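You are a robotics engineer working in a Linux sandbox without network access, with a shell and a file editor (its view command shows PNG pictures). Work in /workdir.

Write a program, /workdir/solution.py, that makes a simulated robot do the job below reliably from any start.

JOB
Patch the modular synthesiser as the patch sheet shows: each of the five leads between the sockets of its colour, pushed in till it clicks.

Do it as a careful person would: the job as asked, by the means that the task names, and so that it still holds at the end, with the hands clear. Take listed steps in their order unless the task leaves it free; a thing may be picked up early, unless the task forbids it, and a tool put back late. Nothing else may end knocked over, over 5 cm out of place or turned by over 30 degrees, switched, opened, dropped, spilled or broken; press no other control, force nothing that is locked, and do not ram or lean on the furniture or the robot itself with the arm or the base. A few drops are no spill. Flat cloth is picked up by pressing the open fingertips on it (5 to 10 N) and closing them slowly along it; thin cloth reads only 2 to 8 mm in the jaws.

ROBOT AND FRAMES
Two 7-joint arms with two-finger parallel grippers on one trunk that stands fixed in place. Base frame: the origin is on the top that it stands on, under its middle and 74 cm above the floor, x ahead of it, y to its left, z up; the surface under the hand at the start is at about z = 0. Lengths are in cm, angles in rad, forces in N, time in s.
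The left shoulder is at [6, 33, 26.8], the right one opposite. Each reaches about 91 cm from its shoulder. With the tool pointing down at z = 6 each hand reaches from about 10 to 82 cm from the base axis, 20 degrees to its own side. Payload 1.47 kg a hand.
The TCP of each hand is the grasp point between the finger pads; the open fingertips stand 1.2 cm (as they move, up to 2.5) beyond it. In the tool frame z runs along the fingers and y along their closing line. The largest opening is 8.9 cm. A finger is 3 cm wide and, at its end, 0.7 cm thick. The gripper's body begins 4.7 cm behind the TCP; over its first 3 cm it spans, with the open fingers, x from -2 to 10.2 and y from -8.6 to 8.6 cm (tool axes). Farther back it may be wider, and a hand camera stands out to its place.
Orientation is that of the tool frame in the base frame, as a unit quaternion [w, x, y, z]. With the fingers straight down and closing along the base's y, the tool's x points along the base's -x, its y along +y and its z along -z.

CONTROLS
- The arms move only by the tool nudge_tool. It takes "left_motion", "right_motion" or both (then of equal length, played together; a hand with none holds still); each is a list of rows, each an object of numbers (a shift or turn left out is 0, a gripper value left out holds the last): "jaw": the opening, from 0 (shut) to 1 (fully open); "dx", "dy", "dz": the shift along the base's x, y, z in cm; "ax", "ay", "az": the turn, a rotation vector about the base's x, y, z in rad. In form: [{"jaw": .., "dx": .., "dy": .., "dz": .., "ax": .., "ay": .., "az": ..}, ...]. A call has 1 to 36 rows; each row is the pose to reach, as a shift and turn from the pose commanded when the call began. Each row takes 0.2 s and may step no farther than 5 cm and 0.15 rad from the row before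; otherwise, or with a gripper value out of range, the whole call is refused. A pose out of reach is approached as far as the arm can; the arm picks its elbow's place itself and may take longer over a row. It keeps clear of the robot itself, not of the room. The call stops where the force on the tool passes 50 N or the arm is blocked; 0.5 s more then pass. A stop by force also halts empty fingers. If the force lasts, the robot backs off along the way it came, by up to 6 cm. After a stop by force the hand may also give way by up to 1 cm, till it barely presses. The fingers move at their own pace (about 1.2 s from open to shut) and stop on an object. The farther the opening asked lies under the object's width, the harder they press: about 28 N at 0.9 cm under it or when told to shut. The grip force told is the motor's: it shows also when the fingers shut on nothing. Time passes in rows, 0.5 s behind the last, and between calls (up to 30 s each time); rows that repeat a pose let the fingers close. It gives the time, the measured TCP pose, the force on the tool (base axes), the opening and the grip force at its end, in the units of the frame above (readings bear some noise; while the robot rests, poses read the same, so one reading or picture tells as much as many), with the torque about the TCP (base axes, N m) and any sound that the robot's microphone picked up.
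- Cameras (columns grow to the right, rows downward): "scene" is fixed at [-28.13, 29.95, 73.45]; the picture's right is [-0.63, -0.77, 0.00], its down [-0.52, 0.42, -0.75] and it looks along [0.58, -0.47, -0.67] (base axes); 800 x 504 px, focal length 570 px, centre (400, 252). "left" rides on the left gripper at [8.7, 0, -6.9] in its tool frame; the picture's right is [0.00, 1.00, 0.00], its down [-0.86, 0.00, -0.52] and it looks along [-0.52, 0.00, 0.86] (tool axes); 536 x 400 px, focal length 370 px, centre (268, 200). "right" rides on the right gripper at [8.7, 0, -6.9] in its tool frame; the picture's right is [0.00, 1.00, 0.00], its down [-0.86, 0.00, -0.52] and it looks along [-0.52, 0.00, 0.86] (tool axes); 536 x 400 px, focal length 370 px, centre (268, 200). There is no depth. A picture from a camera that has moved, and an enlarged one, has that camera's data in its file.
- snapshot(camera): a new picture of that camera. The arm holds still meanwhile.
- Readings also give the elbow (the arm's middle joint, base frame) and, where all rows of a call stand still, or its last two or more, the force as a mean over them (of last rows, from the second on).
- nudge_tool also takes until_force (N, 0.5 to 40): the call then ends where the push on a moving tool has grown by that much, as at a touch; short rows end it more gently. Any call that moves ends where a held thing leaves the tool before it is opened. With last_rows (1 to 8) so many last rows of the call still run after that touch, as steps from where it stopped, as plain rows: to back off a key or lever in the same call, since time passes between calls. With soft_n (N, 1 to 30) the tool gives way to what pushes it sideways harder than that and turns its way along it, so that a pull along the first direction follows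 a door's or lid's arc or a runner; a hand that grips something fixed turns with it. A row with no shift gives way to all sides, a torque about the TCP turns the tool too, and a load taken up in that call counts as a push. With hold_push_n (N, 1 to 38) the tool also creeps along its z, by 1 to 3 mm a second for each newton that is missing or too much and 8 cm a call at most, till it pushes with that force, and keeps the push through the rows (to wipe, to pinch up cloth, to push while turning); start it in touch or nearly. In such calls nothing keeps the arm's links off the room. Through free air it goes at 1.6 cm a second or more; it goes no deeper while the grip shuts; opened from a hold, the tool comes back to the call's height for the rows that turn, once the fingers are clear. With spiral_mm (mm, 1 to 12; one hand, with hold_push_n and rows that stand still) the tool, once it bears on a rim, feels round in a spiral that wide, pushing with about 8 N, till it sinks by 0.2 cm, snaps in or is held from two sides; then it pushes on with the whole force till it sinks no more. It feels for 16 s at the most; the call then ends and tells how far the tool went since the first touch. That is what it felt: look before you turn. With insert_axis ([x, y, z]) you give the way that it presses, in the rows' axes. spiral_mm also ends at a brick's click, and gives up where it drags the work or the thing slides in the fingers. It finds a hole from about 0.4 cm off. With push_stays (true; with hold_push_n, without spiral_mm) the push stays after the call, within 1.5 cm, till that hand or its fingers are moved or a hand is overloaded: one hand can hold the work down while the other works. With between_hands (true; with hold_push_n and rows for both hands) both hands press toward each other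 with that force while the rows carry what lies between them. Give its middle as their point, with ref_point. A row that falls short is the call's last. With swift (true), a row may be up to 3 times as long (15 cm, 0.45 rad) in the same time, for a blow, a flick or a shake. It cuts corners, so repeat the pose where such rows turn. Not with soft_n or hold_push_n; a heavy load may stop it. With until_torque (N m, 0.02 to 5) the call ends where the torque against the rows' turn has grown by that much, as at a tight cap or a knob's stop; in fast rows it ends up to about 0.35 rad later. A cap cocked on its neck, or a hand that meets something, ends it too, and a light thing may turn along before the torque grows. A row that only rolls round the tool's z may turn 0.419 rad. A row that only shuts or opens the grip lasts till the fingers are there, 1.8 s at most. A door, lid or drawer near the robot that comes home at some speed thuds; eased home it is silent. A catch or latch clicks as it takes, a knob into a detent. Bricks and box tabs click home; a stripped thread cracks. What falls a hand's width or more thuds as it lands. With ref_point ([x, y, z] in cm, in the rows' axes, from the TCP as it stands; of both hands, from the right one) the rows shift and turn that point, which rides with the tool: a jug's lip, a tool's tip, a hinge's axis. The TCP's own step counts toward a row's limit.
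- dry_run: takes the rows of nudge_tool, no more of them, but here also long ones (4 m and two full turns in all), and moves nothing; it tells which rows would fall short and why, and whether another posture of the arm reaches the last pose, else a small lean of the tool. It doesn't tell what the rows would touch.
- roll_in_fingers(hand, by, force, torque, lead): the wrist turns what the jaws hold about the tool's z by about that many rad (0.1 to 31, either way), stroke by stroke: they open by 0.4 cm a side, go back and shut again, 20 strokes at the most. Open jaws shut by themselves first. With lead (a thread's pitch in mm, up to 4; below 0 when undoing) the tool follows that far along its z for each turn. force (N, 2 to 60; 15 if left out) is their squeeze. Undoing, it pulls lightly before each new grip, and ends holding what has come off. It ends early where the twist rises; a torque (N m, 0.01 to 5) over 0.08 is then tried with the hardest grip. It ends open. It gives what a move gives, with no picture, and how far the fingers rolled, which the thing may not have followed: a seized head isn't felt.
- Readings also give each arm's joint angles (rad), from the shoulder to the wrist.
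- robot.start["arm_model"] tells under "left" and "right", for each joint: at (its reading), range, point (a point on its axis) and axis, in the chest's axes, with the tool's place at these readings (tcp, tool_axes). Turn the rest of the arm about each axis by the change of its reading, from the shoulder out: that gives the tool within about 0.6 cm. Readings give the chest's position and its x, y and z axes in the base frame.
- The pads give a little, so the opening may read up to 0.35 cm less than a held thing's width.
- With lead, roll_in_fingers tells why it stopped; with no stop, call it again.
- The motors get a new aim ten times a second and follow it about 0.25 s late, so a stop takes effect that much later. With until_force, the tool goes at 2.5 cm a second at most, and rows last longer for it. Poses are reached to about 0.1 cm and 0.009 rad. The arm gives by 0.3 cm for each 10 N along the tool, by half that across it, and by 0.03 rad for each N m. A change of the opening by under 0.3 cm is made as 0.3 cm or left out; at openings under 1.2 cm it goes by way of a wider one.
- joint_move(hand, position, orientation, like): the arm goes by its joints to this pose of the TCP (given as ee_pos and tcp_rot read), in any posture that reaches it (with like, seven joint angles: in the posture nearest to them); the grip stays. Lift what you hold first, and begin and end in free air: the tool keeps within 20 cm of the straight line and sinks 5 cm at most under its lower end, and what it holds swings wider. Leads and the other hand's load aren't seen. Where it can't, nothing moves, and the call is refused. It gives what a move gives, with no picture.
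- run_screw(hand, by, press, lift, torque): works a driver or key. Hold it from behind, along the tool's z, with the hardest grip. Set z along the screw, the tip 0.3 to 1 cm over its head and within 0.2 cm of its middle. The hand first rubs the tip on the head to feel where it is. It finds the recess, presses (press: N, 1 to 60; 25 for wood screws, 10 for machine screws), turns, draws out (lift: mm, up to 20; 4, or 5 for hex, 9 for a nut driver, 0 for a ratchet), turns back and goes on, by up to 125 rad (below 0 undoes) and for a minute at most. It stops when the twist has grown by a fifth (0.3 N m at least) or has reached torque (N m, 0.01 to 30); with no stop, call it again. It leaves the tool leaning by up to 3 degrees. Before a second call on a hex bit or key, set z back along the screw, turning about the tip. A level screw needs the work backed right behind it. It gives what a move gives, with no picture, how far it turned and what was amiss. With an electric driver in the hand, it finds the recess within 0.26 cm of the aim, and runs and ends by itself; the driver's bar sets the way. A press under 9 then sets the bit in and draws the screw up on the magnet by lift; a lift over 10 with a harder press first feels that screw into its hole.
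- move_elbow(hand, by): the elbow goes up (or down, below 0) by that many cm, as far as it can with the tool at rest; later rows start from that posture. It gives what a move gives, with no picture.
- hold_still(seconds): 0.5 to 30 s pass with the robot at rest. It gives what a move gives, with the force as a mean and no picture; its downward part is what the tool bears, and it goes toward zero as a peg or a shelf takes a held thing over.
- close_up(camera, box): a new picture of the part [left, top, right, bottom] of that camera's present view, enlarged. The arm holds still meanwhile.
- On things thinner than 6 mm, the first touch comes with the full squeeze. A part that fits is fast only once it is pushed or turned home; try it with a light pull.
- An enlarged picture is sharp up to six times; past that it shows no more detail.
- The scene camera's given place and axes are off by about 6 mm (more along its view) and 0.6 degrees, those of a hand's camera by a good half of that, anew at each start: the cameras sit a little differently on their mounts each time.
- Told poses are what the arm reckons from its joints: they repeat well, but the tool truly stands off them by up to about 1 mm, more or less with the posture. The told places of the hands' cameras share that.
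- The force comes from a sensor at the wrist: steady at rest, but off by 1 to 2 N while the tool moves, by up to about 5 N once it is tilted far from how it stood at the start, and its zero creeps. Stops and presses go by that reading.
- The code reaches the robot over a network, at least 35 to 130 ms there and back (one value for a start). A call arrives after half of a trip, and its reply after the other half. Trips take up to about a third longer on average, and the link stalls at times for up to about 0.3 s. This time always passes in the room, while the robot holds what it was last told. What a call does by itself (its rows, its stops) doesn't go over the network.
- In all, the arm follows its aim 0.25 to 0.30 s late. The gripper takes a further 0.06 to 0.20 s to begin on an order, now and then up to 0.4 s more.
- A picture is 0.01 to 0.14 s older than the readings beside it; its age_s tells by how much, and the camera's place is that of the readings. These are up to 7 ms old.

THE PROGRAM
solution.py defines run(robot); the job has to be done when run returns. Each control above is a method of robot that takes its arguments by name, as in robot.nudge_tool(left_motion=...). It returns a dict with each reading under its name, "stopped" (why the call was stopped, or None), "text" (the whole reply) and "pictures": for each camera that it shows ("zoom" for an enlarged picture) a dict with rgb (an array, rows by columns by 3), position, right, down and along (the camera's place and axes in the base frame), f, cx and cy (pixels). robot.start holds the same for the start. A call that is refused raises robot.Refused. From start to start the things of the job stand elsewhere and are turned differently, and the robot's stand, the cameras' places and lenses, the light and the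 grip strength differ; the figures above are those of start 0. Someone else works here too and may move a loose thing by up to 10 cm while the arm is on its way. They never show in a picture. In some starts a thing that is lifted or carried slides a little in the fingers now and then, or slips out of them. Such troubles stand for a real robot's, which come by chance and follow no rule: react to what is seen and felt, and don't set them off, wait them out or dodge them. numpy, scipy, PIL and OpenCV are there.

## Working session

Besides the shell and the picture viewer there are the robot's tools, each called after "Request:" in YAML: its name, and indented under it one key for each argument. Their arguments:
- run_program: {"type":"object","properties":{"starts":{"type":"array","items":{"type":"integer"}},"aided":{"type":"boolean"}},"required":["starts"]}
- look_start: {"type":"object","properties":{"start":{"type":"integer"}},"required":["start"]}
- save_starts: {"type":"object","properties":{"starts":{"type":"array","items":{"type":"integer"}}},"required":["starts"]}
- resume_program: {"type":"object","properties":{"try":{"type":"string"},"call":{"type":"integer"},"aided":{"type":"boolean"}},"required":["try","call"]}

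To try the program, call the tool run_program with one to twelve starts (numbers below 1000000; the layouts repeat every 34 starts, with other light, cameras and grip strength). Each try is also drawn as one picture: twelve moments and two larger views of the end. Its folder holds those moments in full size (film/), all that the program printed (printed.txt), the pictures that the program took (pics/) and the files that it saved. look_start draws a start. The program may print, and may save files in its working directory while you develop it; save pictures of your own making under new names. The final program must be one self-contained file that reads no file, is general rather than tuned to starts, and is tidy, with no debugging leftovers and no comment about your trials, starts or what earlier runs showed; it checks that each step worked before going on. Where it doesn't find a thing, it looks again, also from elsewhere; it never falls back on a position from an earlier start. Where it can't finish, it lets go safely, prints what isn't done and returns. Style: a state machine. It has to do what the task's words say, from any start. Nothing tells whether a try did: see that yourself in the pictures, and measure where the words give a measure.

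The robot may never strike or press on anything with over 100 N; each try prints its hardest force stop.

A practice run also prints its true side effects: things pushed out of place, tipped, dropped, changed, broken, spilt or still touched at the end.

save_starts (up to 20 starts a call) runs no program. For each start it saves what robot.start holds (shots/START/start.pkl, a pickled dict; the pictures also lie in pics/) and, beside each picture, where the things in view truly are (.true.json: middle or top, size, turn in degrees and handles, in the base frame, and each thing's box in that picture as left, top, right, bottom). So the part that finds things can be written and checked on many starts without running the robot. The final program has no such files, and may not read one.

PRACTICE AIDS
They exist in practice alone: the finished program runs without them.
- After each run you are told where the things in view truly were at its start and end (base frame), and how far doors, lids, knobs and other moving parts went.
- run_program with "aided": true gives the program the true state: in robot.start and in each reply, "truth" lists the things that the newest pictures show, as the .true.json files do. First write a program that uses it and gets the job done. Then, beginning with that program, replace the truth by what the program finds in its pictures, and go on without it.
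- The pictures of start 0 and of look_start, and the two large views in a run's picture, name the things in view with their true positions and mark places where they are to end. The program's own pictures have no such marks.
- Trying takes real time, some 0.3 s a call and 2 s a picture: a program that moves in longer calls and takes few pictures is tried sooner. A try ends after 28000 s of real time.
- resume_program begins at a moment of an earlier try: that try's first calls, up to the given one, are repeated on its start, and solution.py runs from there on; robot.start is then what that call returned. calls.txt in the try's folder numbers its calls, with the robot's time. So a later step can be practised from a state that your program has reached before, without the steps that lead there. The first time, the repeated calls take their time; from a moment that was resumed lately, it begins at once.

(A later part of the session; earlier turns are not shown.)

```bash
cd /workdir && cat src/a_geom.py src/b_motion.py
```

```text
"""Patch the modular synthesiser as its patch sheet shows.

A plug lies flat but has to go in upright, so both hands work on each lead.
The holder picks one plug up by its pin and lifts it till the other one hangs
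free.  The inserter takes the hanging plug and pushes it home, then takes the
held plug over and pushes that one home too.

Lengths are in cm, forces in N and angles in degrees (joint angles in rad).
A pose is [x, y, z, azimuth of the hand's camera, tilt, roll].
"""
import contextlib
import copy
import enum
import itertools
import re

import cv2
import numpy as np
from scipy import ndimage
from scipy.optimize import least_squares
from scipy.spatial.transform import Rotation

HANDS = ("left", "right")
OTHER = {"left": "right", "right": "left"}
SIDE = {"left": 1, "right": -1}
COLOURS = ("red", "yellow", "green", "blue", "white")
UP = np.array([0.0, 0.0, 1.0])

# The gripper.
OPENING = 8.89
FINGER_REACH = 2.54
FINGER_HALF = 1.5

# A plug, measured along its axis from the front face of its barrel.
PIN_LENGTH, PIN_RADIUS = 1.4, 0.175
BARREL_LENGTH, BARREL_RADIUS = 2.2, 0.6
GUARD_LENGTH, CORD_RADIUS = 1.0, 0.2

# The synthesiser, in its own frame (x to the rear, y to the left).
CASE_HALF = np.array([8.2, 16.0])
PANEL_Z, KNOB_Z = 4.8, 6.4
SOCKETS = np.array([(x, 12.5 - 5 * c) for x in (0.48, -4.42) for c in range(6)])
KNOBS = np.array([(4.4, 12.5 - 5 * c) for c in range(6)])


class Trouble(Exception):
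    """A step did not work out."""


# ----------------------------------------------------------------- geometry

def unit(v):
    return np.asarray(v, float) / np.linalg.norm(v)


def heading(azimuth):
    a = np.radians(azimuth)
    return np.array([np.cos(a), np.sin(a), 0.0])


def azimuth_of(v):
    return np.degrees(np.arctan2(v[1], v[0]))


def wrap(angle):
    return (angle + 180.0) % 360.0 - 180.0


def turn(rotvec):
    return cv2.Rodrigues(np.asarray(rotvec, float))[0]


def rotvec_of(matrix):
    return cv2.Rodrigues(np.ascontiguousarray(matrix))[0].ravel()


def axes_of(pose):
    """The tool's axes.  At no tilt it points down; tilt > 0 lowers the camera."""
    azimuth, tilt, roll = np.radians(pose[3:])
    return (turn([0, 0, azimuth - np.pi]) @ turn([0, -tilt, 0]) @ turn([roll, 0, 0])
            * [-1, 1, -1])


def angles_of(axes, near=0.0):
    yaw, pitch, roll = Rotation.from_matrix(axes * [-1, 1, -1]).as_euler("ZYX", degrees=True)
    return np.array([near + wrap(yaw + 180 - near), -pitch, roll])


def pose_at(point, azimuth, tilt=0.0, roll=0.0, ref=(0, 0, 0)):
    """The pose that puts the tool's point `ref` at `point`."""
    pose = np.r_[point, azimuth, tilt, roll].astype(float)
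    pose[:3] -= axes_of(pose) @ ref
    return pose


def shifted(pose, shift):
    return pose + np.r_[shift, 0, 0, 0]


def to_base(pose, local):
    return pose[:3] + np.asarray(local) @ axes_of(pose).T


def to_tool(pose, point):
    return (np.asarray(point) - pose[:3]) @ axes_of(pose)


class Frame:
    """The place and turn of a thing that stands on the table."""

    def __init__(self, x, y, yaw):
        self.origin, self.yaw = np.array([x, y, 0.0]), yaw
        self.axes = turn([0, 0, np.radians(yaw)])

    def to_base(self, xy, z=0.0):
        return self.origin + np.asarray(xy) @ self.axes[:, :2].T + z * UP

    def to_local(self, points):
        return (np.asarray(points) - self.origin) @ self.axes


# --------------------------------------------------------------- kinematics

# Balls that cover an arm when it stands straight up: the number of joints
# that carry the ball, its place from the shoulder, and its radius.
ARM_BALLS = np.array([
    (0, 0, 0, -24, 5.2), (0, 0, 0, -19, 5.0), (0, 0, 0, -14, 5.0), (0, 0, 0, -9, 5.2),
    (1, 0, -2, -2, 6.2), (2, 0, 6.5, 0, 5.8), (2, 0, 6, 7, 5.8), (2, 0, 2, 11, 6.0),
    (2, 0, 0, 17, 5.5), (3, 1, 0, 23, 6.0),
    (3, 5.2, 4, 29.3, 5.5), (3, 5.2, -4, 29.3, 5.5), (4, 1, 0, 35, 6.5), (4, -2.5, 0, 42, 5.2),
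    (5, -2.5, 0, 49, 4.8), (5, -2.5, 0, 56, 5.8),
    (5, -2.5, 2.5, 63.6, 4.8), (5, -2.5, -2.5, 63.6, 4.8),
    (6, -10.1, 0, 64, 5.0), (6, -10.1, 0, 69.5, 4.6)])
# Balls that cover the hand: place in the tool frame, radius, share of the opening.
HAND_BALLS = np.array([
    (0, 0, -14, 4.3, 0), (0, 0, -10, 4.0, 0), (0, 2.6, -7, 2.4, 0), (0, -2.6, -7, 2.4, 0),
    (-3.8, 0, -10.2, 2.2, 0), (6.2, 0, -10.2, 1.4, 0), (9.0, 0, -7.3, 2.3, 0),
    (0, 3.4, -4, 1.6, 0.36), (0, -3.4, -4, 1.6, -0.36),
    (0, 0.9, -1.2, 1.6, 0.5), (0, -0.9, -1.2, 1.6, -0.5),
    (0.8, 0.3, 1.6, 0.75, 0.5), (0.8, -0.3, 1.6, 0.75, -0.5),
    (-0.8, 0.3, 1.6, 0.75, 0.5), (-0.8, -0.3, 1.6, 0.75, -0.5)])
RADII = np.r_[ARM_BALLS[:, 4], HAND_BALLS[:, 3]]
ARM = slice(0, len(ARM_BALLS))
TRUNK = slice(0, 10)
MOVING = slice(10, None)
FOREHAND = slice(len(ARM_BALLS) - 4, None)
FINGERS = slice(len(RADII) - 6, None)


class Chain:
    """The kinematics of one arm, solved the way its controller does."""

    def __init__(self, model, chest):
        self.low, self.high = np.array(model["range"]).T
        self.low[3] = 0.55  # the elbow stays bent
        self._set(np.array(model["point"]) + chest, np.array(model["axis"]),
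                  np.array(model["tcp"]) + chest, np.array(model["tool_axes"]).T)
        tcp, axes, points, joint_axes, _, _ = self.forward(-np.array(model["at"]))
        self._set(points, joint_axes, tcp, axes)
        self.shoulder = points[0]

    def _set(self, points, joint_axes, tcp, axes):
        self.points, self.tcp, self.axes = points, tcp, axes
        self.joint_axes = joint_axes / np.linalg.norm(joint_axes, axis=1)[:, None]
        self.cross = np.array([np.cross(np.eye(3), a) for a in self.joint_axes])
        self.cross2 = self.cross @ self.cross

    def forward(self, q):
        steps = (np.eye(3) + np.sin(q)[:, None, None] * self.cross
                 + (1 - np.cos(q))[:, None, None] * self.cross2)
        turns, shifts = np.empty((8, 3, 3)), np.zeros((8, 3))
        turns[0] = np.eye(3)
        points = np.empty((7, 3))
        for i in range(7):
            points[i] = turns[i] @ self.points[i] + shifts[i]
            turns[i + 1] = turns[i] @ steps[i]
            shifts[i + 1] = points[i] - turns[i + 1] @ self.points[i]
        joint_axes = np.einsum("nij,nj->ni", turns[:7], self.joint_axes)
        return (turns[7] @ self.tcp + shifts[7], turns[7] @ self.axes,
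                points, joint_axes, turns, shifts)

    def solve(self, pose, q, free=np.ones(7), rounds=25):
        """The joint angles near q that reach the pose, or None.  Limits are not heeded."""
        goal = axes_of(pose)
        for _ in range(rounds):
            tcp, axes, points, a, _, _ = self.forward(q)
            error = np.r_[(pose[:3] - tcp) / 30, rotvec_of(goal @ axes.T)]
            if np.abs(error).max() < 2e-3:
                return q
            lever = (tcp - points) / 30
            jacobian = free * np.vstack([(a[:, [1, 2, 0]] * lever[:, [2, 0, 1]]
                                          - a[:, [2, 0, 1]] * lever[:, [1, 2, 0]]).T, a.T])
            step = jacobian.T @ np.linalg.solve(jacobian @ jacobian.T + 1e-4 * np.eye(6), error)
            q = q + step * min(1, 0.5 / np.abs(step).max())
        return None

    def posture(self, pose, swivel):
        """The posture for a pose with the elbow up and the third joint at `swivel`, or None."""
        wrist = to_base(pose, (0, 0, -22)) - self.shoulder
        stretch = np.clip(np.linalg.norm(wrist) / 66, 0.15, 0.95)
        bend = np.pi - 2 * np.arcsin(stretch)
        lean = np.arctan2(np.hypot(*wrist[:2]), wrist[2]) - bend / 2
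        outward = np.arctan2(wrist[1], wrist[0]) * self.joint_axes[0, 2]
        q = np.array([outward - swivel, lean, swivel, bend, 0, np.pi - lean - bend, 0])
        _, axes, _, joint_axes, _, _ = self.forward(q)
        along, x, goal = joint_axes[6], axes[:, 0], axes_of(pose)[:, 0]
        q[6] = np.arctan2(np.cross(x, goal) @ along, x @ goal)
        q = self.solve(pose, q, np.arange(7) != 2)
        if q is None:
            return None
        q[::2] = (q[::2] + np.pi) % (2 * np.pi) - np.pi
        return q if self.slack(q) > 0.1 else None

    def slack(self, q):
        """How far the nearest joint is from its limit."""
        return min((q - self.low).min(), (self.high - q).min())

    def balls(self, q, opening):
        tcp, axes, _, _, turns, shifts = self.forward(q)
        link = ARM_BALLS[:, 0].astype(int)
        arm = np.einsum("nij,nj->ni", turns[link], ARM_BALLS[:, 1:4] + self.shoulder) + shifts[link]
        hand = HAND_BALLS[:, :3] + np.outer(HAND_BALLS[:, 4], [0, opening, 0])
        return np.vstack([arm, tcp + hand @ axes.T])


# ------------------------------------------------------------------- motion

SHEET_HALF, SHEET_DEPTH, SHEET_HEIGHT = 21.0, 10.6, 29.5
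SHEET_LEAN = np.radians(15.0)
NO_CORD = np.zeros((0, 3))
MAST = np.array([(0, 0, 2, 4.6), (0, 0, 6, 4.0)]
                + [(x, 0, 9.3, 3.0) for x in (5.2, 2, -2, -7)]
                + [(-0.27 * h, 0, 10 + h, 3.0) for h in range(4, 56, 5)]
                + [(-12, 0, 74, 9.0)])


def box_distance(points, low, high):
    beyond = np.maximum(np.asarray(low) - points, points - np.asarray(high))
    return np.linalg.norm(np.maximum(beyond, 0), axis=-1) + np.minimum(beyond.max(-1), 0)


def ball_distance(a, a_radii, b, b_radii):
    return (np.linalg.norm(a[:, None] - b[None], axis=-1) - a_radii[:, None] - b_radii).min()


def anywhere(place):
    return True


class Room:
    """What the arms have to keep clear of."""

    def __init__(self):
        self.synth = None
        self.sheet = None
        self.cord_height = 0.0
        self.cord = NO_CORD

    def hides(self, eye, point):
        """Whether something that stands on the table is in the way of a look at a point."""
        points = point + np.linspace(0, 1, 60)[:, None] ** 2 * (eye - point)
        shoulders = np.array([(6, 33), (6, -33), (0, 0)])
        radii = np.where(points[:, 2:] < 3, [7.6, 7.6, 5.2], [5.5, 5.5, 3.5])
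        hidden = (np.linalg.norm(points[:, None, :2] - shoulders, axis=-1) < radii).any(1)
        hidden &= points[:, 2] < 25
        hidden |= box_distance(self.synth.to_local(points), np.r_[-CASE_HALF, 0], np.r_[CASE_HALF, 5.1]) < 0
        if self.sheet is not None:
            hidden |= self.sheet_distance(points) <= 0
        return hidden.any()

    def sheet_distance(self, points):
        """The distance from the sheet and from the wall behind it."""
        if self.sheet is None:
            return np.minimum(box_distance(points, (35, -45, 0), (60, 35, 30)), 44 - points[:, 0])
        x, y, z = self.sheet.to_local(points).T
        face = z * np.sin(SHEET_LEAN) - x * np.cos(SHEET_LEAN)
        outside = np.maximum(np.c_[face, np.abs(y) - SHEET_HALF, z - SHEET_HEIGHT], 0)
        behind, aside, _ = (points - self.sheet.origin).T
        return np.minimum(np.linalg.norm(outside, axis=1), SHEET_DEPTH - 0.5 - 0.04 * np.abs(aside) - behind)

    def clearance(self, balls, working):
        """The least gap of one arm.  A working hand may come near its work."""
        points, radii = balls[MOVING], RADII[MOVING]
        gap = ball_distance(points, radii, MAST[:, :3], MAST[:, 3])
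        gap = min(gap, (self.sheet_distance(points) - radii).min())
        if len(self.cord) and not working:
            gap = min(gap, ball_distance(points, radii, self.cord, 1.5))
        low = points[:, 2] - radii - (0.0 if working else 6.0)
        gap = min(gap, low[:-6].min() if working else low.min())
        if self.synth is not None:
            local = self.synth.to_local(points)
            top = PANEL_Z - 0.4 if working else max(KNOB_Z, self.cord_height)
            case = box_distance(local, np.r_[-CASE_HALF, 0], np.r_[CASE_HALF, top])
            knobs = box_distance(local, (3.6, -13.4, 0), (5.2, 13.4, KNOB_Z))
            gap = min(gap, (np.minimum(case, knobs) - radii).min())
        return gap


class Arms:
    """Both arms: readings, checked straight moves and routes through free air."""

    def __init__(self, robot, room):
        self.robot, self.room = robot, room
        chest = np.array(robot.start["chest position"])
        self.chain = {h: Chain(robot.start["arm_model"][h], chest) for h in HANDS}
        self.pose = {h: np.array([0, 0, 0, 180.0, 0, 0]) for h in HANDS}
        self.q, self.width, self.force = {}, {}, {}
        self.random = np.random.default_rng(0)
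        self.sounds = set()
        self.refused = {h: [] for h in HANDS}
        self._read(robot.start)
        self.home = {h: self.chain[h].posture(np.array([25, 50 * SIDE[h], 40, 45 * SIDE[h], 0, 0]), 0)
                     for h in HANDS}

    def _read(self, reply):
        for hand in HANDS:
            w, x, y, z = reply[hand + "_tcp_rot"]
            axes = Rotation.from_quat([x, y, z, w]).as_matrix()
            self.pose[hand] = np.r_[reply[hand + "_ee_pos"], angles_of(axes, self.pose[hand][3])]
            self.q[hand] = np.array(reply[hand + "_joint angles"], float)
            self.width[hand] = reply[hand + "_grip_width"]
            self.force[hand] = np.array(reply[hand + "_wrist_force"], float)

    def call(self, control, **arguments):
        try:
            reply = getattr(self.robot, control)(**arguments)
        except self.robot.Refused as refusal:
            raise Trouble(f"{control} was refused: {refusal}")
        if "left_ee_pos" in reply:
            self._read(reply)
        self.sounds.update(re.findall(r"\w+", " ".join(re.findall(r"heard:(.*)", reply["text"]))))
        return reply

    # Foreseeing moves.

    def gap(self, q, working=False, openings=None, moving=HANDS):
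        """The least gap of the moving arms to the room, themselves and the other arm."""
        openings = {**self.width, **(openings or {})}
        balls = {h: self.chain[h].balls(q[h], openings[h]) for h in q}
        gaps = []
        for hand, b in balls.items():
            if hand in moving:
                gaps.append(self.room.clearance(b, working))
                gaps.append(ball_distance(b[FOREHAND], RADII[FOREHAND], b[TRUNK], RADII[TRUNK]) - 1.2)
        if len(balls) == 2:
            keep = slice(0, -8) if working else slice(None)
            left, right = balls["left"], balls["right"]
            gaps.append(ball_distance(left[keep], RADII[keep], right, RADII))
            gaps.append(ball_distance(left, RADII, right[keep], RADII[keep]))
            gaps.append(ball_distance(left[ARM], RADII[ARM], right[ARM], RADII[ARM]) - 1.5)
            for a, b in ((left, right), (right, left)):  # the robot keeps this much from its upper arms
                gaps.append(ball_distance(a[FOREHAND], RADII[FOREHAND], b[TRUNK], RADII[TRUNK]) - 5.6)
        return min(gaps)

    def shuns(self, hand, q):
        """Whether a posture lies near one to which the arm has refused to go."""
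        return any(np.abs(q - posture).max() < 0.15 for posture in self.refused[hand])

    def trace(self, steps, q, openings=None, margin=0.1):
        """The joint angles after straight moves near the work, or None where they would not do."""
        q = dict(q)
        for goals in steps:
            starts = {h: self.pose_of(h, q[h], goals[h][3]) for h in goals}
            least = min(margin, self.gap(q, True, openings, goals) - 0.1)
            slack = {h: min(0.03, self.chain[h].slack(q[h]) - 0.01) for h in goals}
            count = max(row_count(starts[h], goals[h], 4.0, 10.0) for h in goals)
            for i in range(1, count + 1):
                for hand in goals:
                    before = q[hand]
                    q[hand] = self.chain[hand].solve(starts[hand] + (goals[hand] - starts[hand]) * i / count, before)
                    if q[hand] is None or self.chain[hand].slack(q[hand]) < slack[hand] \
                            or np.abs(q[hand] - before).max() > 0.7:
                        return None
                if self.gap(q, True, openings, goals) < least:
                    return None
        return q

    def pose_of(self, hand, q, near):
        tcp, axes = self.chain[hand].forward(q)[:2]
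        return np.r_[tcp, angles_of(axes, near)]

    def can_follow(self, hand, poses, jaw=None):
        """Whether a hand can go straight through some poses from where it is."""
        return self.trace([{hand: pose} for pose in poses], self.q, {hand: jaw or self.width[hand]}) is not None

    def stances(self, hand, pose, others, then=(), jaw=None):
        """Postures for a pose from which the moves `then` are possible too, with those they end in."""
        openings = {hand: jaw or self.width[hand]}
        for swivel in (0, 0.7, -0.7):
            q = {**others, hand: self.chain[hand].posture(pose, swivel)}
            if q[hand] is not None and self.gap(q, True, openings, [hand]) > 1.0 and not self.shuns(hand, q[hand]):
                last = self.trace([{hand: p} for p in then], q, openings, 0.25)
                if last:
                    yield q[hand], last[hand]

    def swings(self, hand, start, goal, margin, within):
        """Whether one arm can go from one posture straight to another through free air."""
        count = int(np.ceil((np.abs(goal - start) * (16, 16, 12, 12, 7, 7, 3)).max())) + 1
        shares = np.arange(1, count + 1) / count
        for share in np.r_[shares[2::3], shares[::3], shares[1::3]]:
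            q = start + (goal - start) * share
            if self.shuns(hand, q) or not within(self.chain[hand].forward(q)[0]) \
                    or self.gap({**self.q, hand: q}, moving=[hand]) < margin:
                return False
        return True

    def route(self, hand, goal, within):
        """Postures that lead an arm to a posture, its tool keeping to places that `within` allows, or None."""
        start = self.q[hand]
        margin = min([1.5] + [self.gap({**self.q, hand: q}, moving=[hand]) - 0.4 for q in (start, goal)])
        if self.swings(hand, start, goal, margin, within):
            return [goal]
        trees = [[start]], [[goal]]
        for attempt in range(90):
            share = self.random.uniform(-0.1, 1.1, 7) if attempt > 1 else np.full(7, attempt)
            via = start + (goal - start) * share
            via[1:6] = (-0.8, 0, 2.0, 0, 1.85) + self.random.normal(0, min(0.3, 0.03 * attempt), 5)
            if attempt % 3 == 2:
                via[0] += self.random.normal(0, 0.6)
            if self.chain[hand].slack(via) < 0.1 or self.gap({**self.q, hand: via}, moving=[hand]) < 1.5:
                continue
            ways = []
            for tree in trees:
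                near = sorted(tree, key=lambda way: np.abs(way[-1] - via)[:6].sum() + len(way))[:3]
                ways.append(next((w + [via] for w in near if self.swings(hand, w[-1], via, margin, within)), None))
                if ways[-1]:
                    tree.append(ways[-1])
            if all(ways):
                return ways[0][1:] + ways[1][-2::-1]
        return None

    # Moving.

    def travel(self, hand, goal, then=(), jaw=None, within=anywhere):
        """Bring a hand through free air to a pose from which the moves `then` are possible.

        Tells whether there was a way.
        """
        return any(self.swing(hand, q, within) for q, _ in self.stances(hand, goal, self.q, then, jaw))

    def swing(self, hand, goal, within=anywhere):
        """Bring an arm through free air to a posture.  Tells whether there was a way."""
        for _ in range(3):
            way = None if self.shuns(hand, goal) else self.route(hand, goal, within)
            if way is None or all(self.swing_straight(hand, via) for via in way):
                return way is not None
        return False

    def swing_straight(self, hand, goal):
        """Turn the joints to a posture.  Tells whether the arm agreed to."""
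        start = self.q[hand]
        count = int(np.ceil(np.abs(goal - start)[:6].max() / 1.0))
        for i in range(1, count + 1):
            q = start + (goal - start) * i / count
            tcp, axes = self.chain[hand].forward(q)[:2]
            x, y, z, w = Rotation.from_matrix(axes).as_quat()
            try:
                reply = self.call("joint_move", hand=hand, position=tcp.tolist(),
                                  orientation=[w, x, y, z], like=q.tolist())
            except Trouble:
                self.refused[hand] += [p for p in (q, (q + self.q[hand]) / 2)
                                       if min(np.abs(p - safe).max() for safe in (self.q[hand], self.home[hand])) > 0.2]
                return False
            if reply["stopped"]:
                raise Trouble(reply["stopped"])
        return True

    def move(self, goals, jaw=None, step=4.0, rest=0, attempts=2, **options):
        """Move in a straight line.  Tells whether a touch that was felt for ended it."""
        goals = {h: np.r_[g[:3], self.pose[h][3] + wrap(g[3] - self.pose[h][3]), g[4:]]
                 for h, g in goals.items()}
        starts = {h: self.pose[h].copy() for h in goals}
        count = max(row_count(starts[h], goals[h], step, 7.5) for h in goals)
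        shares = list(np.arange(1, count + 1) / count) + [1.0] * rest
        for first in range(0, len(shares), 36):
            part = shares[first:first + 36]
            motion = {h + "_motion": self.rows(h, [starts[h] + (goals[h] - starts[h]) * s
                                                   for s in part], jaw) for h in goals}
            reply = self.call("nudge_tool", **motion, **options)
            if reply["stopped"]:
                if "until_force" in options and "left the tool" not in reply["stopped"]:
                    return True
                raise Trouble(reply["stopped"])
        for hand, goal in goals.items():
            if attempts and (np.linalg.norm(self.pose[hand][:3] - goal[:3]) > 0.5
                             or np.abs(wrap(self.pose[hand][3:] - goal[3:])).max() > 3):
                if attempts == 1:
                    raise Trouble(f"the {hand} hand fell short")
                return self.move(goals, jaw, step, rest, attempts - 1, **options)
        return False

    def rows(self, hand, poses, jaw=None):
        here = self.pose[hand]
        back = axes_of(here).T
        rows = []
        for pose in poses:
            values = np.r_[pose[:3] - here[:3], rotvec_of(axes_of(pose) @ back)]
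            rows.append(dict(zip(("dx", "dy", "dz", "ax", "ay", "az"), map(float, values))))
            if jaw is not None:
                rows[-1]["jaw"] = float(jaw / OPENING)
        return rows

    def grip(self, hand, opening):
        """Set the fingers and tell how far apart they came to rest."""
        self.call("nudge_tool", **{hand + "_motion": [{"jaw": float(min(1, opening / OPENING))}] * 3})
        return self.width[hand]

    def feel_for_hole(self, hand):
        """Press down gently and feel round till the tool sinks."""
        self.call("nudge_tool", **{hand + "_motion": [{}] * 5}, hold_push_n=10, spiral_mm=4, insert_axis=[0, 0, -1])

    def carry_between(self, shift):
        """Press both hands on what stands between them, lift it a little and set it down again aside."""
        path = [(0, 0)] * 6 + [(0, 0.4), (0, 0.8)] + [(share, 1.2) for share in np.linspace(0, 1, 9)] \
            + [(1, height) for height in (1.2, 0.9, 0.6, 0.3, 0)]
        rows = [dict(zip(("dx", "dy", "dz"), map(float, share * shift + height * UP))) for share, height in path]
        middle = (self.pose["left"][:3] - self.pose["right"][:3]) / 2
        self.call("nudge_tool", left_motion=rows, right_motion=rows, hold_push_n=15, between_hands=True,
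                  ref_point=middle.tolist())

    def at_home(self, hand):
        return np.abs(self.q[hand] - self.home[hand]).max() < 0.12

    def go_home(self, hand):
        if not self.at_home(hand) and not self.swing(hand, self.home[hand]):
            raise Trouble(f"the {hand} hand has no way back")

    def leave(self, hand, poses):
        """Go through poses that lead away from the work, as far as the arm gets."""
        for pose in poses:
            here = self.pose[hand]
            reachable = (here + (pose - here) * share for share in (1, 0.7, 0.4, 0.2))
            goal = next((p for p in reachable if self.can_follow(hand, [p])), None)
            if goal is not None:
                self.move({hand: goal}, step=1.5, attempts=0)


def row_count(start, goal, step, angle):
    change = goal - start
    spin = np.hypot(change[3], change[4]) + abs(change[5])
    return max(1, int(np.ceil(max(np.linalg.norm(change[:3]) / step, spin / angle))))
```

```bash
cd /workdir && cat src/h_plan.py; cat dev.py; cat mk.sh
```

```text
# ----------------------------------------------------------------- planning

PIN_JAW, BARREL_JAW, CATCH_JAW, LOOK_JAW = 2.0, 2.6, 3.4, 5.0
FINGER_THICKNESS = 0.75
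POCKET = (4.5, 0, -3.5, 1.6, 0)  # a cord that gets between camera and fingers may hook on the hand
LIFT_Z, CATCH_Z = 42.0, 21.7
CATCH_SLANT, TAKE_SLANT = 24.0, 15.0
# A lead without kinks in the holder's frame: the plug in its fingers, and the one that hangs free.
PINCHED = Plug((-FINGER_HALF - 0.2, 0, FINGER_REACH - 0.5), (1, 0, 0))
HANGING = Plug((-11.4, 0, 30.3), (0, 0, 1))


def pin_grip(plug, skew, tilt):
    """The pose that pinches a lying plug's pin, with the camera beyond its tip."""
    level = heading(azimuth_of(plug.axis))
    room = 0.2 + BARREL_RADIUS * (np.sin(np.radians(abs(skew))) + np.tan(np.radians(-tilt)))
    point = plug.front + room * level
    height = max(0.5, plug.along(PIN_LENGTH / 2)[2])
    return pose_at(np.r_[point[:2], height], azimuth_of(level) + skew, tilt,
                   ref=(-FINGER_HALF, 0, FINGER_REACH - min(0.48, height - 0.14)))


def side_grip(plug, skew, tilt):
    """The pose that takes a lying plug across its barrel."""
    middle = plug.along(-BARREL_LENGTH / 2)
    corner = np.r_[middle[:2], max(0.15, middle[2] - 0.48)]
    return pose_at(corner, azimuth_of(plug.axis) + skew, tilt, ref=(FINGER_HALF * np.sign(tilt), 0, FINGER_REACH))


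# The parts by which a lying plug is taken: their grips, their radii and the openings for them.
PARTS_TO_TAKE = {"pin": (pin_grip, PIN_RADIUS, PIN_JAW), "barrel": (side_grip, BARREL_RADIUS, BARREL_JAW)}


def table_grip(plug, part, angles, others):
    """The pose that takes a lying plug, set aside to miss other plugs, and how far the fingers still overlap them."""
    grip_of, radius, jaw = PARTS_TO_TAKE[part]
    grip = grip_of(plug, *angles)
    balls = np.concatenate([other.balls() for other in others] + [[(0, 0, 99, 0)]])
    corner = np.array([FINGER_HALF, jaw / 2 + FINGER_THICKNESS, FINGER_REACH + 1])
    options = []
    for aside in np.linspace(-1, 1, 9) * (jaw / 2 - radius - 0.2):
        pose = backed(grip, y=aside)
        gap = (box_distance(to_tool(pose, balls[:, :3]), -corner, corner) - balls[:, 3]).min()
        options.append((min(gap, 0.3) - abs(aside) / 20, pose, max(0, -gap)))
    return max(options, key=lambda option: option[0])[1:]


def barrel_grip(plug, azimuth, slant, twist=0.0, spare=0.2):
    """The pose that takes a plug from behind, slanted so that its cord passes the hand.

    It leaves `spare` of the barrel's front free.
    """
    closing = heading(azimuth - 90)
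    closing = turn(np.radians(twist) * plug.axis) @ unit(closing - (closing @ plug.axis) * plug.axis)
    outward = np.cross(closing, plug.axis)
    sin, cos = np.sin(np.radians(slant)), np.cos(np.radians(slant))
    axes = np.c_[sin * plug.axis + cos * outward, closing, cos * plug.axis - sin * outward]
    aside = 0.5 * (slant >= CATCH_SLANT)
    ends = plug.along(-(FINGER_HALF + aside) * sin - spare)
    return np.r_[ends - axes @ (-aside, 0, FINGER_REACH), angles_of(axes, azimuth)]


def between_pads(plug):
    """A plug in the tool's frame, once the fingers have centred it."""
    return Plug(plug.front * [1, 0, 1], plug.axis * [1, 0, 1])


def held_at(slant):
    plug = Plug(np.zeros(3), -UP)
    return plug.in_tool(barrel_grip(plug, 0, slant))


def slant_of(held):
    return np.degrees(np.arctan2(held.axis[0], held.axis[2]))


def upright(held, front, azimuth):
    """The pose that holds a plug upright with its barrel's front at a point."""
    return pose_at(front, azimuth, slant_of(held), ref=held.front)


def level(held, laid, lean=52):
    """The pose that lays a held plug on the table as `laid`, as nearly as that lean of the hand allows."""
    slant, azimuth = slant_of(held), azimuth_of(laid.axis)
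    tilt = slant - np.copysign(90, slant)
    steep = max(0, abs(tilt) - lean)
    return pose_at(laid.front + steep / 70 * UP, azimuth + 180 * (slant < 0), tilt - np.copysign(steep, tilt),
                   ref=held.front)


def lowest_corner(pose):
    """The height of the fingertips."""
    return to_base(pose, [(x, 0, FINGER_REACH) for x in (-FINGER_HALF, FINGER_HALF)])[:, 2].min()


def backed(pose, x=0.0, y=0.0, z=0.0):
    """A pose shifted along the tool's own axes."""
    return np.r_[to_base(pose, (x, y, z)), pose[3:]]


def hanging_cord(hanging, pose):
    """Points of the lead that hangs from a hand."""
    arch = np.array([(-5, 0, 2.5), (-8, 0, 4), (-10.5, 0, 7), (-12, 0, 10)])
    return to_base(pose, np.r_[arch, np.linspace(arch[-1], hanging.along(PIN_LENGTH), 8)])


def passes_cord(grip):
    """Whether a hand that catches a plug leans away far enough from the cord above it."""
    return axes_of(grip)[2, 2] > -np.cos(np.radians(19))


def table_approach(grip, back):
    """The poses from which a lying plug is looked at, and the grip itself."""
    return [shifted(grip, 12 * UP - back * heading(grip[3])), shifted(grip, 5.5 * UP), grip]


def catch_approach(grip):
    """The poses from which a hanging plug is looked at, and the grip itself."""
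    ahead = heading(grip[3])
    return [shifted(backed(grip, y=y), 3 * ahead + 8 * UP) for y in (-4.5, 4.5)] \
        + [shifted(grip, 3.5 * ahead + 1.5 * UP), grip]


def take_approach(grip):
    """The way to a plug in the other hand: two of its poses are for looking."""
    return [backed(grip, y=y, z=z) for y, z in ((-3, -9), (-3, -4.5), (3, -4.5), (0, -3.5), (0, 0))]


def cheek_approach(touch):
    """The way down beside an end of the synthesiser."""
    return [shifted(touch, 1.5 * heading(touch[3]) + height * UP) for height in (14, 0)]


def first(options):
    return next(iter(options), None)


class Planner:
    """Chooses poses that the arms reach and that keep clear of things."""

    def __init__(self, arms, room):
        self.arms, self.room = arms, room

    def socket(self, index, height=0.0):
        return self.room.synth.to_base(SOCKETS[index], PANEL_Z + height)

    # Plugs on the table.

    def seizing(self, hand, grip, jaw):
        """The posture in which a hand begins its way to a grip on the table, or None."""
        for back in (4, 0):
            above, *down = table_approach(grip, back)
            for start, _ in self.arms.stances(hand, above, self.arms.home, down, jaw):
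                return start
        return None

    def seizures(self, plugs, holders, others, failed):
        """Ways to take one of a lead's plugs from the table, best first.

        Each is the hand, whether it can lift the lead at once, the plug, its part, the angles and the posture.
        """
        grips = [("pin", (skew, tilt)) for skew in (0, 9, -9, 16, -16) for tilt in (0, -8)] \
            + [("pin", (skew, tilt)) for skew in (0, 9, -9) for tilt in (-25, -38)] \
            + [("barrel", (skew, tilt)) for skew in (0, 12, -12, 180, 192, 168) for tilt in (0, -25, -38, -52, 25, 37)]
        options = []
        for hand, plug, (part, (skew, tilt)) in itertools.product(HANDS, plugs, grips):
            if part == "pin" and plug.neighbours:
                continue
            grip, overlap = table_grip(plug, part, (skew, tilt), [other for other in others if other is not plug])
            direct = hand in holders and part == "pin" and tilt >= -8
            cost = abs(skew) / 10 - tilt / 6 if direct \
                else 4 + (part == "pin") + abs(wrap(2 * skew)) / 25 + abs(tilt) / 30 + (skew > 90) / 2
            cost += abs(plug.front[1] - 33 * SIDE[hand]) / 40 + 15 * overlap
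            cost += 2.5 * sum(np.linalg.norm(plug.front - place) < 1 for which, place in failed if which == part)
            options.append((cost, grip, hand, direct, plug, part, (skew, tilt)))
        for _, grip, hand, direct, plug, part, angles in sorted(options, key=lambda option: option[0]):
            posture = self.seizing(hand, grip, PARTS_TO_TAKE[part][2])
            if posture is not None:
                yield hand, direct, plug, part, angles, posture

    def places(self, near, holders, others, spin, trail):
        """Places near a plug, best first, where it could lie so that a holder can pinch its pin.

        It is turned by `spin` at most, and `trail` of its cord needs room behind it.
        """
        others = np.array([p.along(-d) for p in others for d in range(-1, 15, 2)] + [(0, 0, 99)])
        bases = np.array([(6, 33, 0), (6, -33, 0), (0, 0, 0)])
        options = []
        for x, aside, turned in itertools.product(range(16, 32, 3), range(-27, 28, 3), range(-spin, spin + 1, 25)):
            laid = Plug((x, near.front[1] + aside, BARREL_RADIUS + 0.1), heading(azimuth_of(near.axis) + turned))
            line = laid.along(np.arange(3, -trail - 1, -3)[:, None])
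            case = box_distance(self.room.synth.to_local(line), np.r_[-CASE_HALF, -9], np.r_[CASE_HALF, 9])
            if case.min() > 3.5 and self.room.sheet_distance(line).min() > 2 and np.abs(line[:, 1]).max() < 56 \
                    and ball_distance(line, np.zeros(len(line)), bases, 9) > 0:
                crowding = max(0, 4.5 - ball_distance(line[:3], np.zeros(3), others, 0))
                options.append((np.linalg.norm(laid.front - near.front) / 8 + abs(turned) / 40 + crowding, laid))
        for _, laid in sorted(options, key=lambda option: option[0])[:400]:
            if any(all(self.seizing(h, shifted(pin_grip(laid, skew, 0), (-1, aside, 0)), PIN_JAW) is not None
                       for skew, aside in ((8, 1), (-8, -1))) for h in holders):
                yield laid

    def clearing(self, hand, held, holders, others):
        """Steps that move a plug, just taken from the table, to such a place.  Gives None if there is none."""
        here = self.arms.pose[hand]
        for laid in self.places(held.in_base(here), holders, others, 50, 9):
            down = level(held, laid)
            down[3] = here[3] + wrap(down[3] - here[3])
            for height in (3.0, 8.0):
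                steps = [shifted(here, height * UP), shifted(down, height * UP), down]
                if self.arms.can_follow(hand, steps + [shifted(down, 12 * UP)]):
                    return steps
        return None

    def laying(self, hand, held, holders, others):
        """The posture from which a lead that hangs from a hand is laid out on the table, and the steps."""
        for taker in sorted({hand, *holders}, key=lambda h: (h not in holders, h != hand)):
            near = Plug((22, self.room.synth.origin[1] + 26 * SIDE[taker], 0), (0, -SIDE[taker], 0))
            for laid in self.places(near, [taker], others, 175, 21):
                for down in (level(held, laid, lean) for lean in (52, 37, 22)):
                    steps = [shifted(down, 20 * UP - 9 * laid.axis), shifted(down, 3 * UP), down]
                    above = np.r_[steps[0][:2], LIFT_Z, down[3], 0, 0]
                    for start, _ in self.arms.stances(hand, above, self.arms.home, steps + [shifted(down, 12 * UP)]):
                        return start, steps
        raise Trouble("there is no place to lay the lead down")

    def lift(self, hand):
        """The pose to which a hand draws a lead up."""
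        here, shoulder = self.arms.pose[hand], self.arms.chain[hand].shoulder
        places = sorted(itertools.product((22, 18, 26, 30), here[1] + np.arange(-36, 37, 6)),
                        key=lambda p: abs(p[0] - 22) + abs(p[1] - here[1]))
        for place, share in itertools.product(places, (0, 1)):
            swing = wrap(azimuth_of(place - shoulder[:2]) - azimuth_of(here[:3] - shoulder))
            goal = np.r_[place, LIFT_Z, here[3] + share * swing, 0, 0]
            if self.arms.can_follow(hand, [goal]):
                return goal
        raise Trouble("there is no way to lift the lead")

    def shifting(self, goal, plugs):
        """How both hands can move the synthesiser to a place: their postures and touching poses, or None."""
        synth, shift = self.room.synth, goal - self.room.synth.origin
        barrels = np.array([plug.along(-d) for plug in plugs for d in (0, BARREL_LENGTH)] + [(0, 0, 99)])
        if box_distance(synth.to_local(barrels - shift), np.r_[-CASE_HALF, -9], np.r_[CASE_HALF, 9]).min() < 0.6:
            return None
        postures, touches = {}, {}
        for (hand, side), roll in itertools.product(SIDE.items(), (0, 26, 18, 10)):
            touch = pose_at(synth.to_base((0, side * CASE_HALF[1]), 2.7), synth.yaw + 90 * side, 4, -side * roll,
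                            ref=(-FINGER_HALF, 0, FINGER_REACH))
            above, beside = cheek_approach(touch)
            then = [beside] + [shifted(pose, shift + 5 * UP) for pose in (touch, beside, above)]
            for posture, _ in itertools.islice(self.arms.stances(hand, above, self.arms.home, then, LOOK_JAW), 1):
                postures[hand], touches[hand] = posture, touch
        return (postures, touches) if len(postures) == 2 else None

    # Plugs in the hands.

    def azimuths(self, socket, held, mate, taken):
        """Azimuths for pushing a plug home, best first, with its cord leading toward `mate`."""
        ideal = azimuth_of(self.socket(socket) - mate)
        cords = np.array([self.socket(i, h) for i in taken for h in (1, 3, 5, 7, 9)]).reshape(-1, 3)
        hand = np.vstack([HAND_BALLS, POCKET])
        options = []
        for off in (0, 20, -20, 40, -40, 55, -55, 70, -70):
            pose = upright(held, self.socket(socket), ideal + off)
            balls = to_base(pose, hand[:, :3] + np.outer(hand[:, 4], [0, BARREL_JAW, 0]))
            gaps = np.linalg.norm(balls[:, None] - cords, axis=-1) - hand[:, 3:4] - 0.6
            crowding = np.maximum(0, 1.5 - gaps.min(0)).reshape(-1, 5).max(1).sum()
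            options.append((abs(off) / 60 + crowding, ideal + off))
        return [azimuth for _, azimuth in sorted(options)]

    def descent(self, socket, held, azimuth, heights):
        """The poses down to a socket, and those that leave it again."""
        poses = [upright(held, self.socket(socket, height), azimuth) for height in heights]
        return poses + retreat(poses[-1])

    def carries(self, holder, socket, held, taken, q, margin=0.1):
        """Steps of both hands to the first socket, and the postures after them."""
        inserter, side = OTHER[holder], SIDE[holder]
        jaws = {holder: 0.4, inserter: BARREL_JAW}
        for azimuth in self.azimuths(socket, held, self.socket(socket) + (0, side, 0), taken):
            poses = self.descent(socket, held, azimuth, (18, 8, 0))
            if not self.arms.trace([{inserter: pose} for pose in poses], {inserter: q[inserter]}, jaws, margin):
                continue
            for tilt, toward in itertools.product((0, 25), 90 * side + np.array([0, 20, -20, 40, -40])):
                escort = np.r_[self.socket(socket, 28.5 - tilt / 6) + 11.5 * heading(toward), toward, tilt, 0]
                steps = [{inserter: pose, holder: shifted(escort, lift * UP)}
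                         for pose, lift in zip(poses, (14, 4, 0, 0, 0))]
                last = abs(wrap(toward - azimuth - 180)) <= 72 and self.arms.trace(steps, q, jaws, margin)
                if last:
                    yield steps, last
                    break

    def catches(self, holder, ends, taken, pinched, hanging, missed=()):
        """The holder's pose, the inserter's azimuth and both postures for catching the free plug.

        All that follows has to be in reach.  `missed` holds the bearings from the holder that have failed.
        """
        arms, inserter, side = self.arms, OTHER[holder], SIDE[holder]
        best = np.clip(self.room.synth.origin[1] + 12 * side, -14, 22)
        escorts = (np.r_[self.socket(ends[0], 25) + 11.5 * heading(toward), toward, 25, 0]
                   for toward in side * np.array([90, 70, 50]))
        posture = first(q for escort in escorts for q, _ in arms.stances(holder, escort, {}))
        if posture is None or not first(self.takes(holder, ends, taken, pinched, {holder: posture})):
            return
        options = []
        for aside, ahead, turned, bearing in itertools.product((0, -6, 6, -12, 12, -20, 20), (0, 4), (0, -25, 25, -45, 45),
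                                                               (0, 25, -25, 55, -55, 80, -80, 105, -105)):
            hang = pose_at((22 + ahead, best + side * aside, CATCH_Z), side * (90 + turned), ref=hanging.front)
            azimuth = hang[3] + 180 + side * bearing
            grip = barrel_grip(hanging.in_base(hang), azimuth, CATCH_SLANT)
            cost = abs(aside) / 6 + ahead / 2 + (abs(turned) + abs(turned + bearing) + abs(bearing) / 2) / 50
            cost += 6 * sum(abs(wrap(azimuth - hang[3] - other)) < 45 for other in missed)
            if passes_cord(grip) and (missed or hanging is not HANGING or cost < 4 and abs(bearing) < 30):
                options.append((cost, hang, azimuth, grip))
        for _, hang, azimuth, grip in sorted(options, key=lambda option: option[0]):
            look, *then = catch_approach(grip)
            holding = first(arms.stances(holder, hang, arms.home))
            catching = holding and first(arms.stances(inserter, look, {holder: holding[0]}, then, CATCH_JAW))
            if catching:
                q = {holder: holding[0], inserter: catching[1]}
                carry = first(self.carries(holder, ends[0], held_at(CATCH_SLANT), taken, q, 0.25))
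                if carry and first(self.takes(holder, ends, taken, pinched, carry[1])):
                    yield hang, azimuth, {holder: holding[0], inserter: catching[0]}

    def holders(self, ends_for, taken):
        """The hands that could hold a lead while the other one plugs it in."""
        return [hand for hand in HANDS if first(self.catches(hand, ends_for(hand), taken, PINCHED, HANGING))]

    def takes(self, holder, ends, taken, pinched, q):
        """Ways to hand the second plug over: the holder's pose, the grip's angles, the inserter's posture."""
        arms, inserter, side = self.arms, OTHER[holder], SIDE[holder]
        for (twist, slack), (away, ahead), off in itertools.product(((0, 0.15), (35, 0.15), (-35, 0.15), (0, 0)),
                                                                    ((10, 0), (5, 0), (10, 6)), (0, 20, -20, 40, -40)):
            azimuth = 90 * side + off
            place = self.socket(ends[0], 19) + away * heading(azimuth) + (ahead, 0, 0)
            offer = pose_at(place, azimuth, 30, ref=pinched.front)
            offering = arms.trace([{holder: offer}], q, {holder: 0.4}, 0.25)
            if not offering or not arms.trace([{holder: backed(offer, x=3, z=-3)}], offering):
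                continue
            start, *then = take_approach(barrel_grip(pinched.in_base(offer), azimuth, TAKE_SLANT, twist))
            for begin, end in arms.stances(inserter, start, offering, then, CATCH_JAW):
                if arms.chain[inserter].slack(end) > slack \
                        and self.second(inserter, ends, held_at(TAKE_SLANT), taken, {**arms.home, inserter: end}, 0.25):
                    yield offer, (azimuth, TAKE_SLANT, twist), begin

    def descents(self, ends, held, taken):
        """The ways down to the second socket, best first."""
        return [self.descent(ends[1], held, azimuth, (13, 7, 0))
                for azimuth in self.azimuths(ends[1], held, self.socket(ends[0]), {*taken, ends[0]})]

    def second(self, inserter, ends, held, taken, q, margin=0.1):
        """The best of them that the arm can follow from a posture, or None."""
        return first(poses for poses in self.descents(ends, held, taken)
                     if self.arms.trace([{inserter: pose} for pose in poses], q, {inserter: BARREL_JAW}, margin))


def retreat(pose):
    """The poses by which open fingers leave a plug that stands upright."""
    ahead = heading(pose[3])
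    return [shifted(pose, 2.5 * ahead + 4 * UP), shifted(pose, 2.5 * ahead + 18 * UP)]

# ---- development wrapper
import pickle,time,traceback,os,re
np.set_printoptions(precision=2,suppress=True,linewidth=170)
import sys,types
_m=sys.modules['solmod']=types.ModuleType('solmod')
for _k,_v in list(globals().items()):
    if isinstance(_v,type) and _v.__module__==Job.__module__ and _k!='Job' or _k=='Job': setattr(_m,_k,_v)
for _k,_v in list(vars(_m).items()):
    if isinstance(_v,type): _v.__module__='solmod'
RESUME=None
SCENES=True
STOP_AFTER=None
LIMIT=2400
MAXTROUBLE=5
_D=dict(n=0,t=0,truth=[],job=None,pic=0)
_print=print
def say(*a): _print(*a,file=_D['log'],flush=True)
def print(*a): say('!!',*a)
_call=Arms.call
def call(s,control,**k):
    _D['n']+=1
    if time.time()-_D['t0']>LIMIT or _D['n']>900: raise SystemError('watchdog')
    try: r=_call(s,control,**k)
    except Trouble as e: say('   #%d'%_D['n'],e,{a:np.round(b,2).tolist() for a,b in k.items() if a=='like'},{h:s.q[h].round(2).tolist() for h in HANDS}); raise
    _D['t']=r.get('time',_D['t'])
    if r.get('pictures') and 'truth' in r: _D['truth']=r['truth']
    heard=re.findall(r'heard: .*',r['text'])
    if r.get('stopped') or heard or 'hold_push_n' in k:
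        h=[h for h in HANDS if h+'_motion' in k]
        say('   #%d'%_D['n'],(r.get('stopped') or '')[:75],heard,[(x,s.pose[x][:3].round(2).tolist(),s.force[x].tolist(),s.width[x]) for x in h],'d%.2f'%_D['job'].depth() if _D['job'].held and _D['job'].state.name[0]=='I' else '')
    _D['last']=r
    return r
Arms.call=call
_look=Eyes.look
def look(s,hand,*a,**k):
    v=_look(s,hand,*a,**k); j=_D['job']; r=_D['last']
    pickle.dump(dict(pictures=r['pictures'],hand=hand,pose=dict(s.arms.pose),width=dict(s.arms.width),mount=s.mounts[hand],cast=s.casts[hand],truth=r.get('truth'),colour=j.colour,state=j.state.name,synth=s.room.synth and (*s.room.synth.origin[:2],s.room.synth.yaw)),open('v%03d_%s_%s.pkl'%(_D['n'],j.state.name.lower(),j.colour),'wb'))
    return v
Eyes.look=look
def versus(what,colour,p,pose=None):
    if p is None: return say('  ',what,'none')
    T=[t for t in _D['truth'] if t['name']==colour+' mini plug']; q=p if pose is None else p.in_base(pose); txt=''
    if T:
        t=min(T,key=lambda t:np.linalg.norm(t['centre']-q.along(-.9))); e=q.along(-.9)-t['centre']
        txt='err %s tilt %.0f/%d'%(e if pose is None else e@axes_of(pose),np.degrees(np.arccos(-q.axis[2])),t['tilt'])
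    say('   #%d %s %.2f'%(_D['n'],what,p.score),p.front,p.axis,txt)
def spy(name,tool=False):
    f=getattr(Eyes,name)
    def g(s,hand,colour,*a,**k):
        r=f(s,hand,colour,*a,**k); versus(name,colour,r[0] if isinstance(r,tuple) else r,s.arms.pose[hand] if tool else None); return r
    setattr(Eyes,name,g)
spy('refine_lying'); _sp=Eyes.standing_plug
def sp(s,hand,colour,mouth):
    r=_sp(s,hand,colour,mouth); versus('standing',colour,r); return r
Eyes.standing_plug=sp
spy('plug_in_air'); spy('held_plug',True)
def run(robot):
    _D['log']=open('log.txt','w'); t0=_D['t0']=time.time()
    try:
        if RESUME:
            j,_D['n']=pickle.load(open(RESUME,'rb')); j.arms.robot=robot; j.arms._read(robot.start)
        else: j=Job(robot)
        _D['job']=j; steps=0; tr0=j.troubles
        while j.state is not State.DONE and steps!=STOP_AFTER and j.troubles-tr0<=MAXTROUBLE:
            j.arms.robot=None; pickle.dump((j,_D['n']),open('job%03d.pk'%_D['n'],'wb')); j.arms.robot=robot
            was=j.state; say('%s #%d t=%.0f real=%.0f'%(was.name,_D['n'],_D['t'],time.time()-t0),j.colour,j.holder,j.target[1:3] if was in(State.PICK,State.CLEAR) else '')
            j.step(); steps+=1
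            if was in(State.SURVEY,State.SEARCH) and j.room.synth: say('  ',j.room.synth.origin,j.room.synth.yaw,j.piles,{c:[(p.front[:2].round().tolist(),*p.neighbours) for p in l] for c,l in j.lying.items()})
            if SCENES and was not in(State.CHOOSE,State.SURVEY): j.arms.call('snapshot',camera='scene')
        say('END',len(j.seated),j.seated,_D['t'],time.time()-t0); _print('END',len(j.seated),'troubles',j.troubles)
    except Exception: say(traceback.format_exc()[-900:]); _print('EXC')
# usage: mk.sh [python line ...]  -> dev build
cat src/[a-z]_*.py dev.py > solution.py
for l in "$@"; do echo "$l" >> solution.py; done
python -c "import ast;ast.parse(open('solution.py').read())"
```

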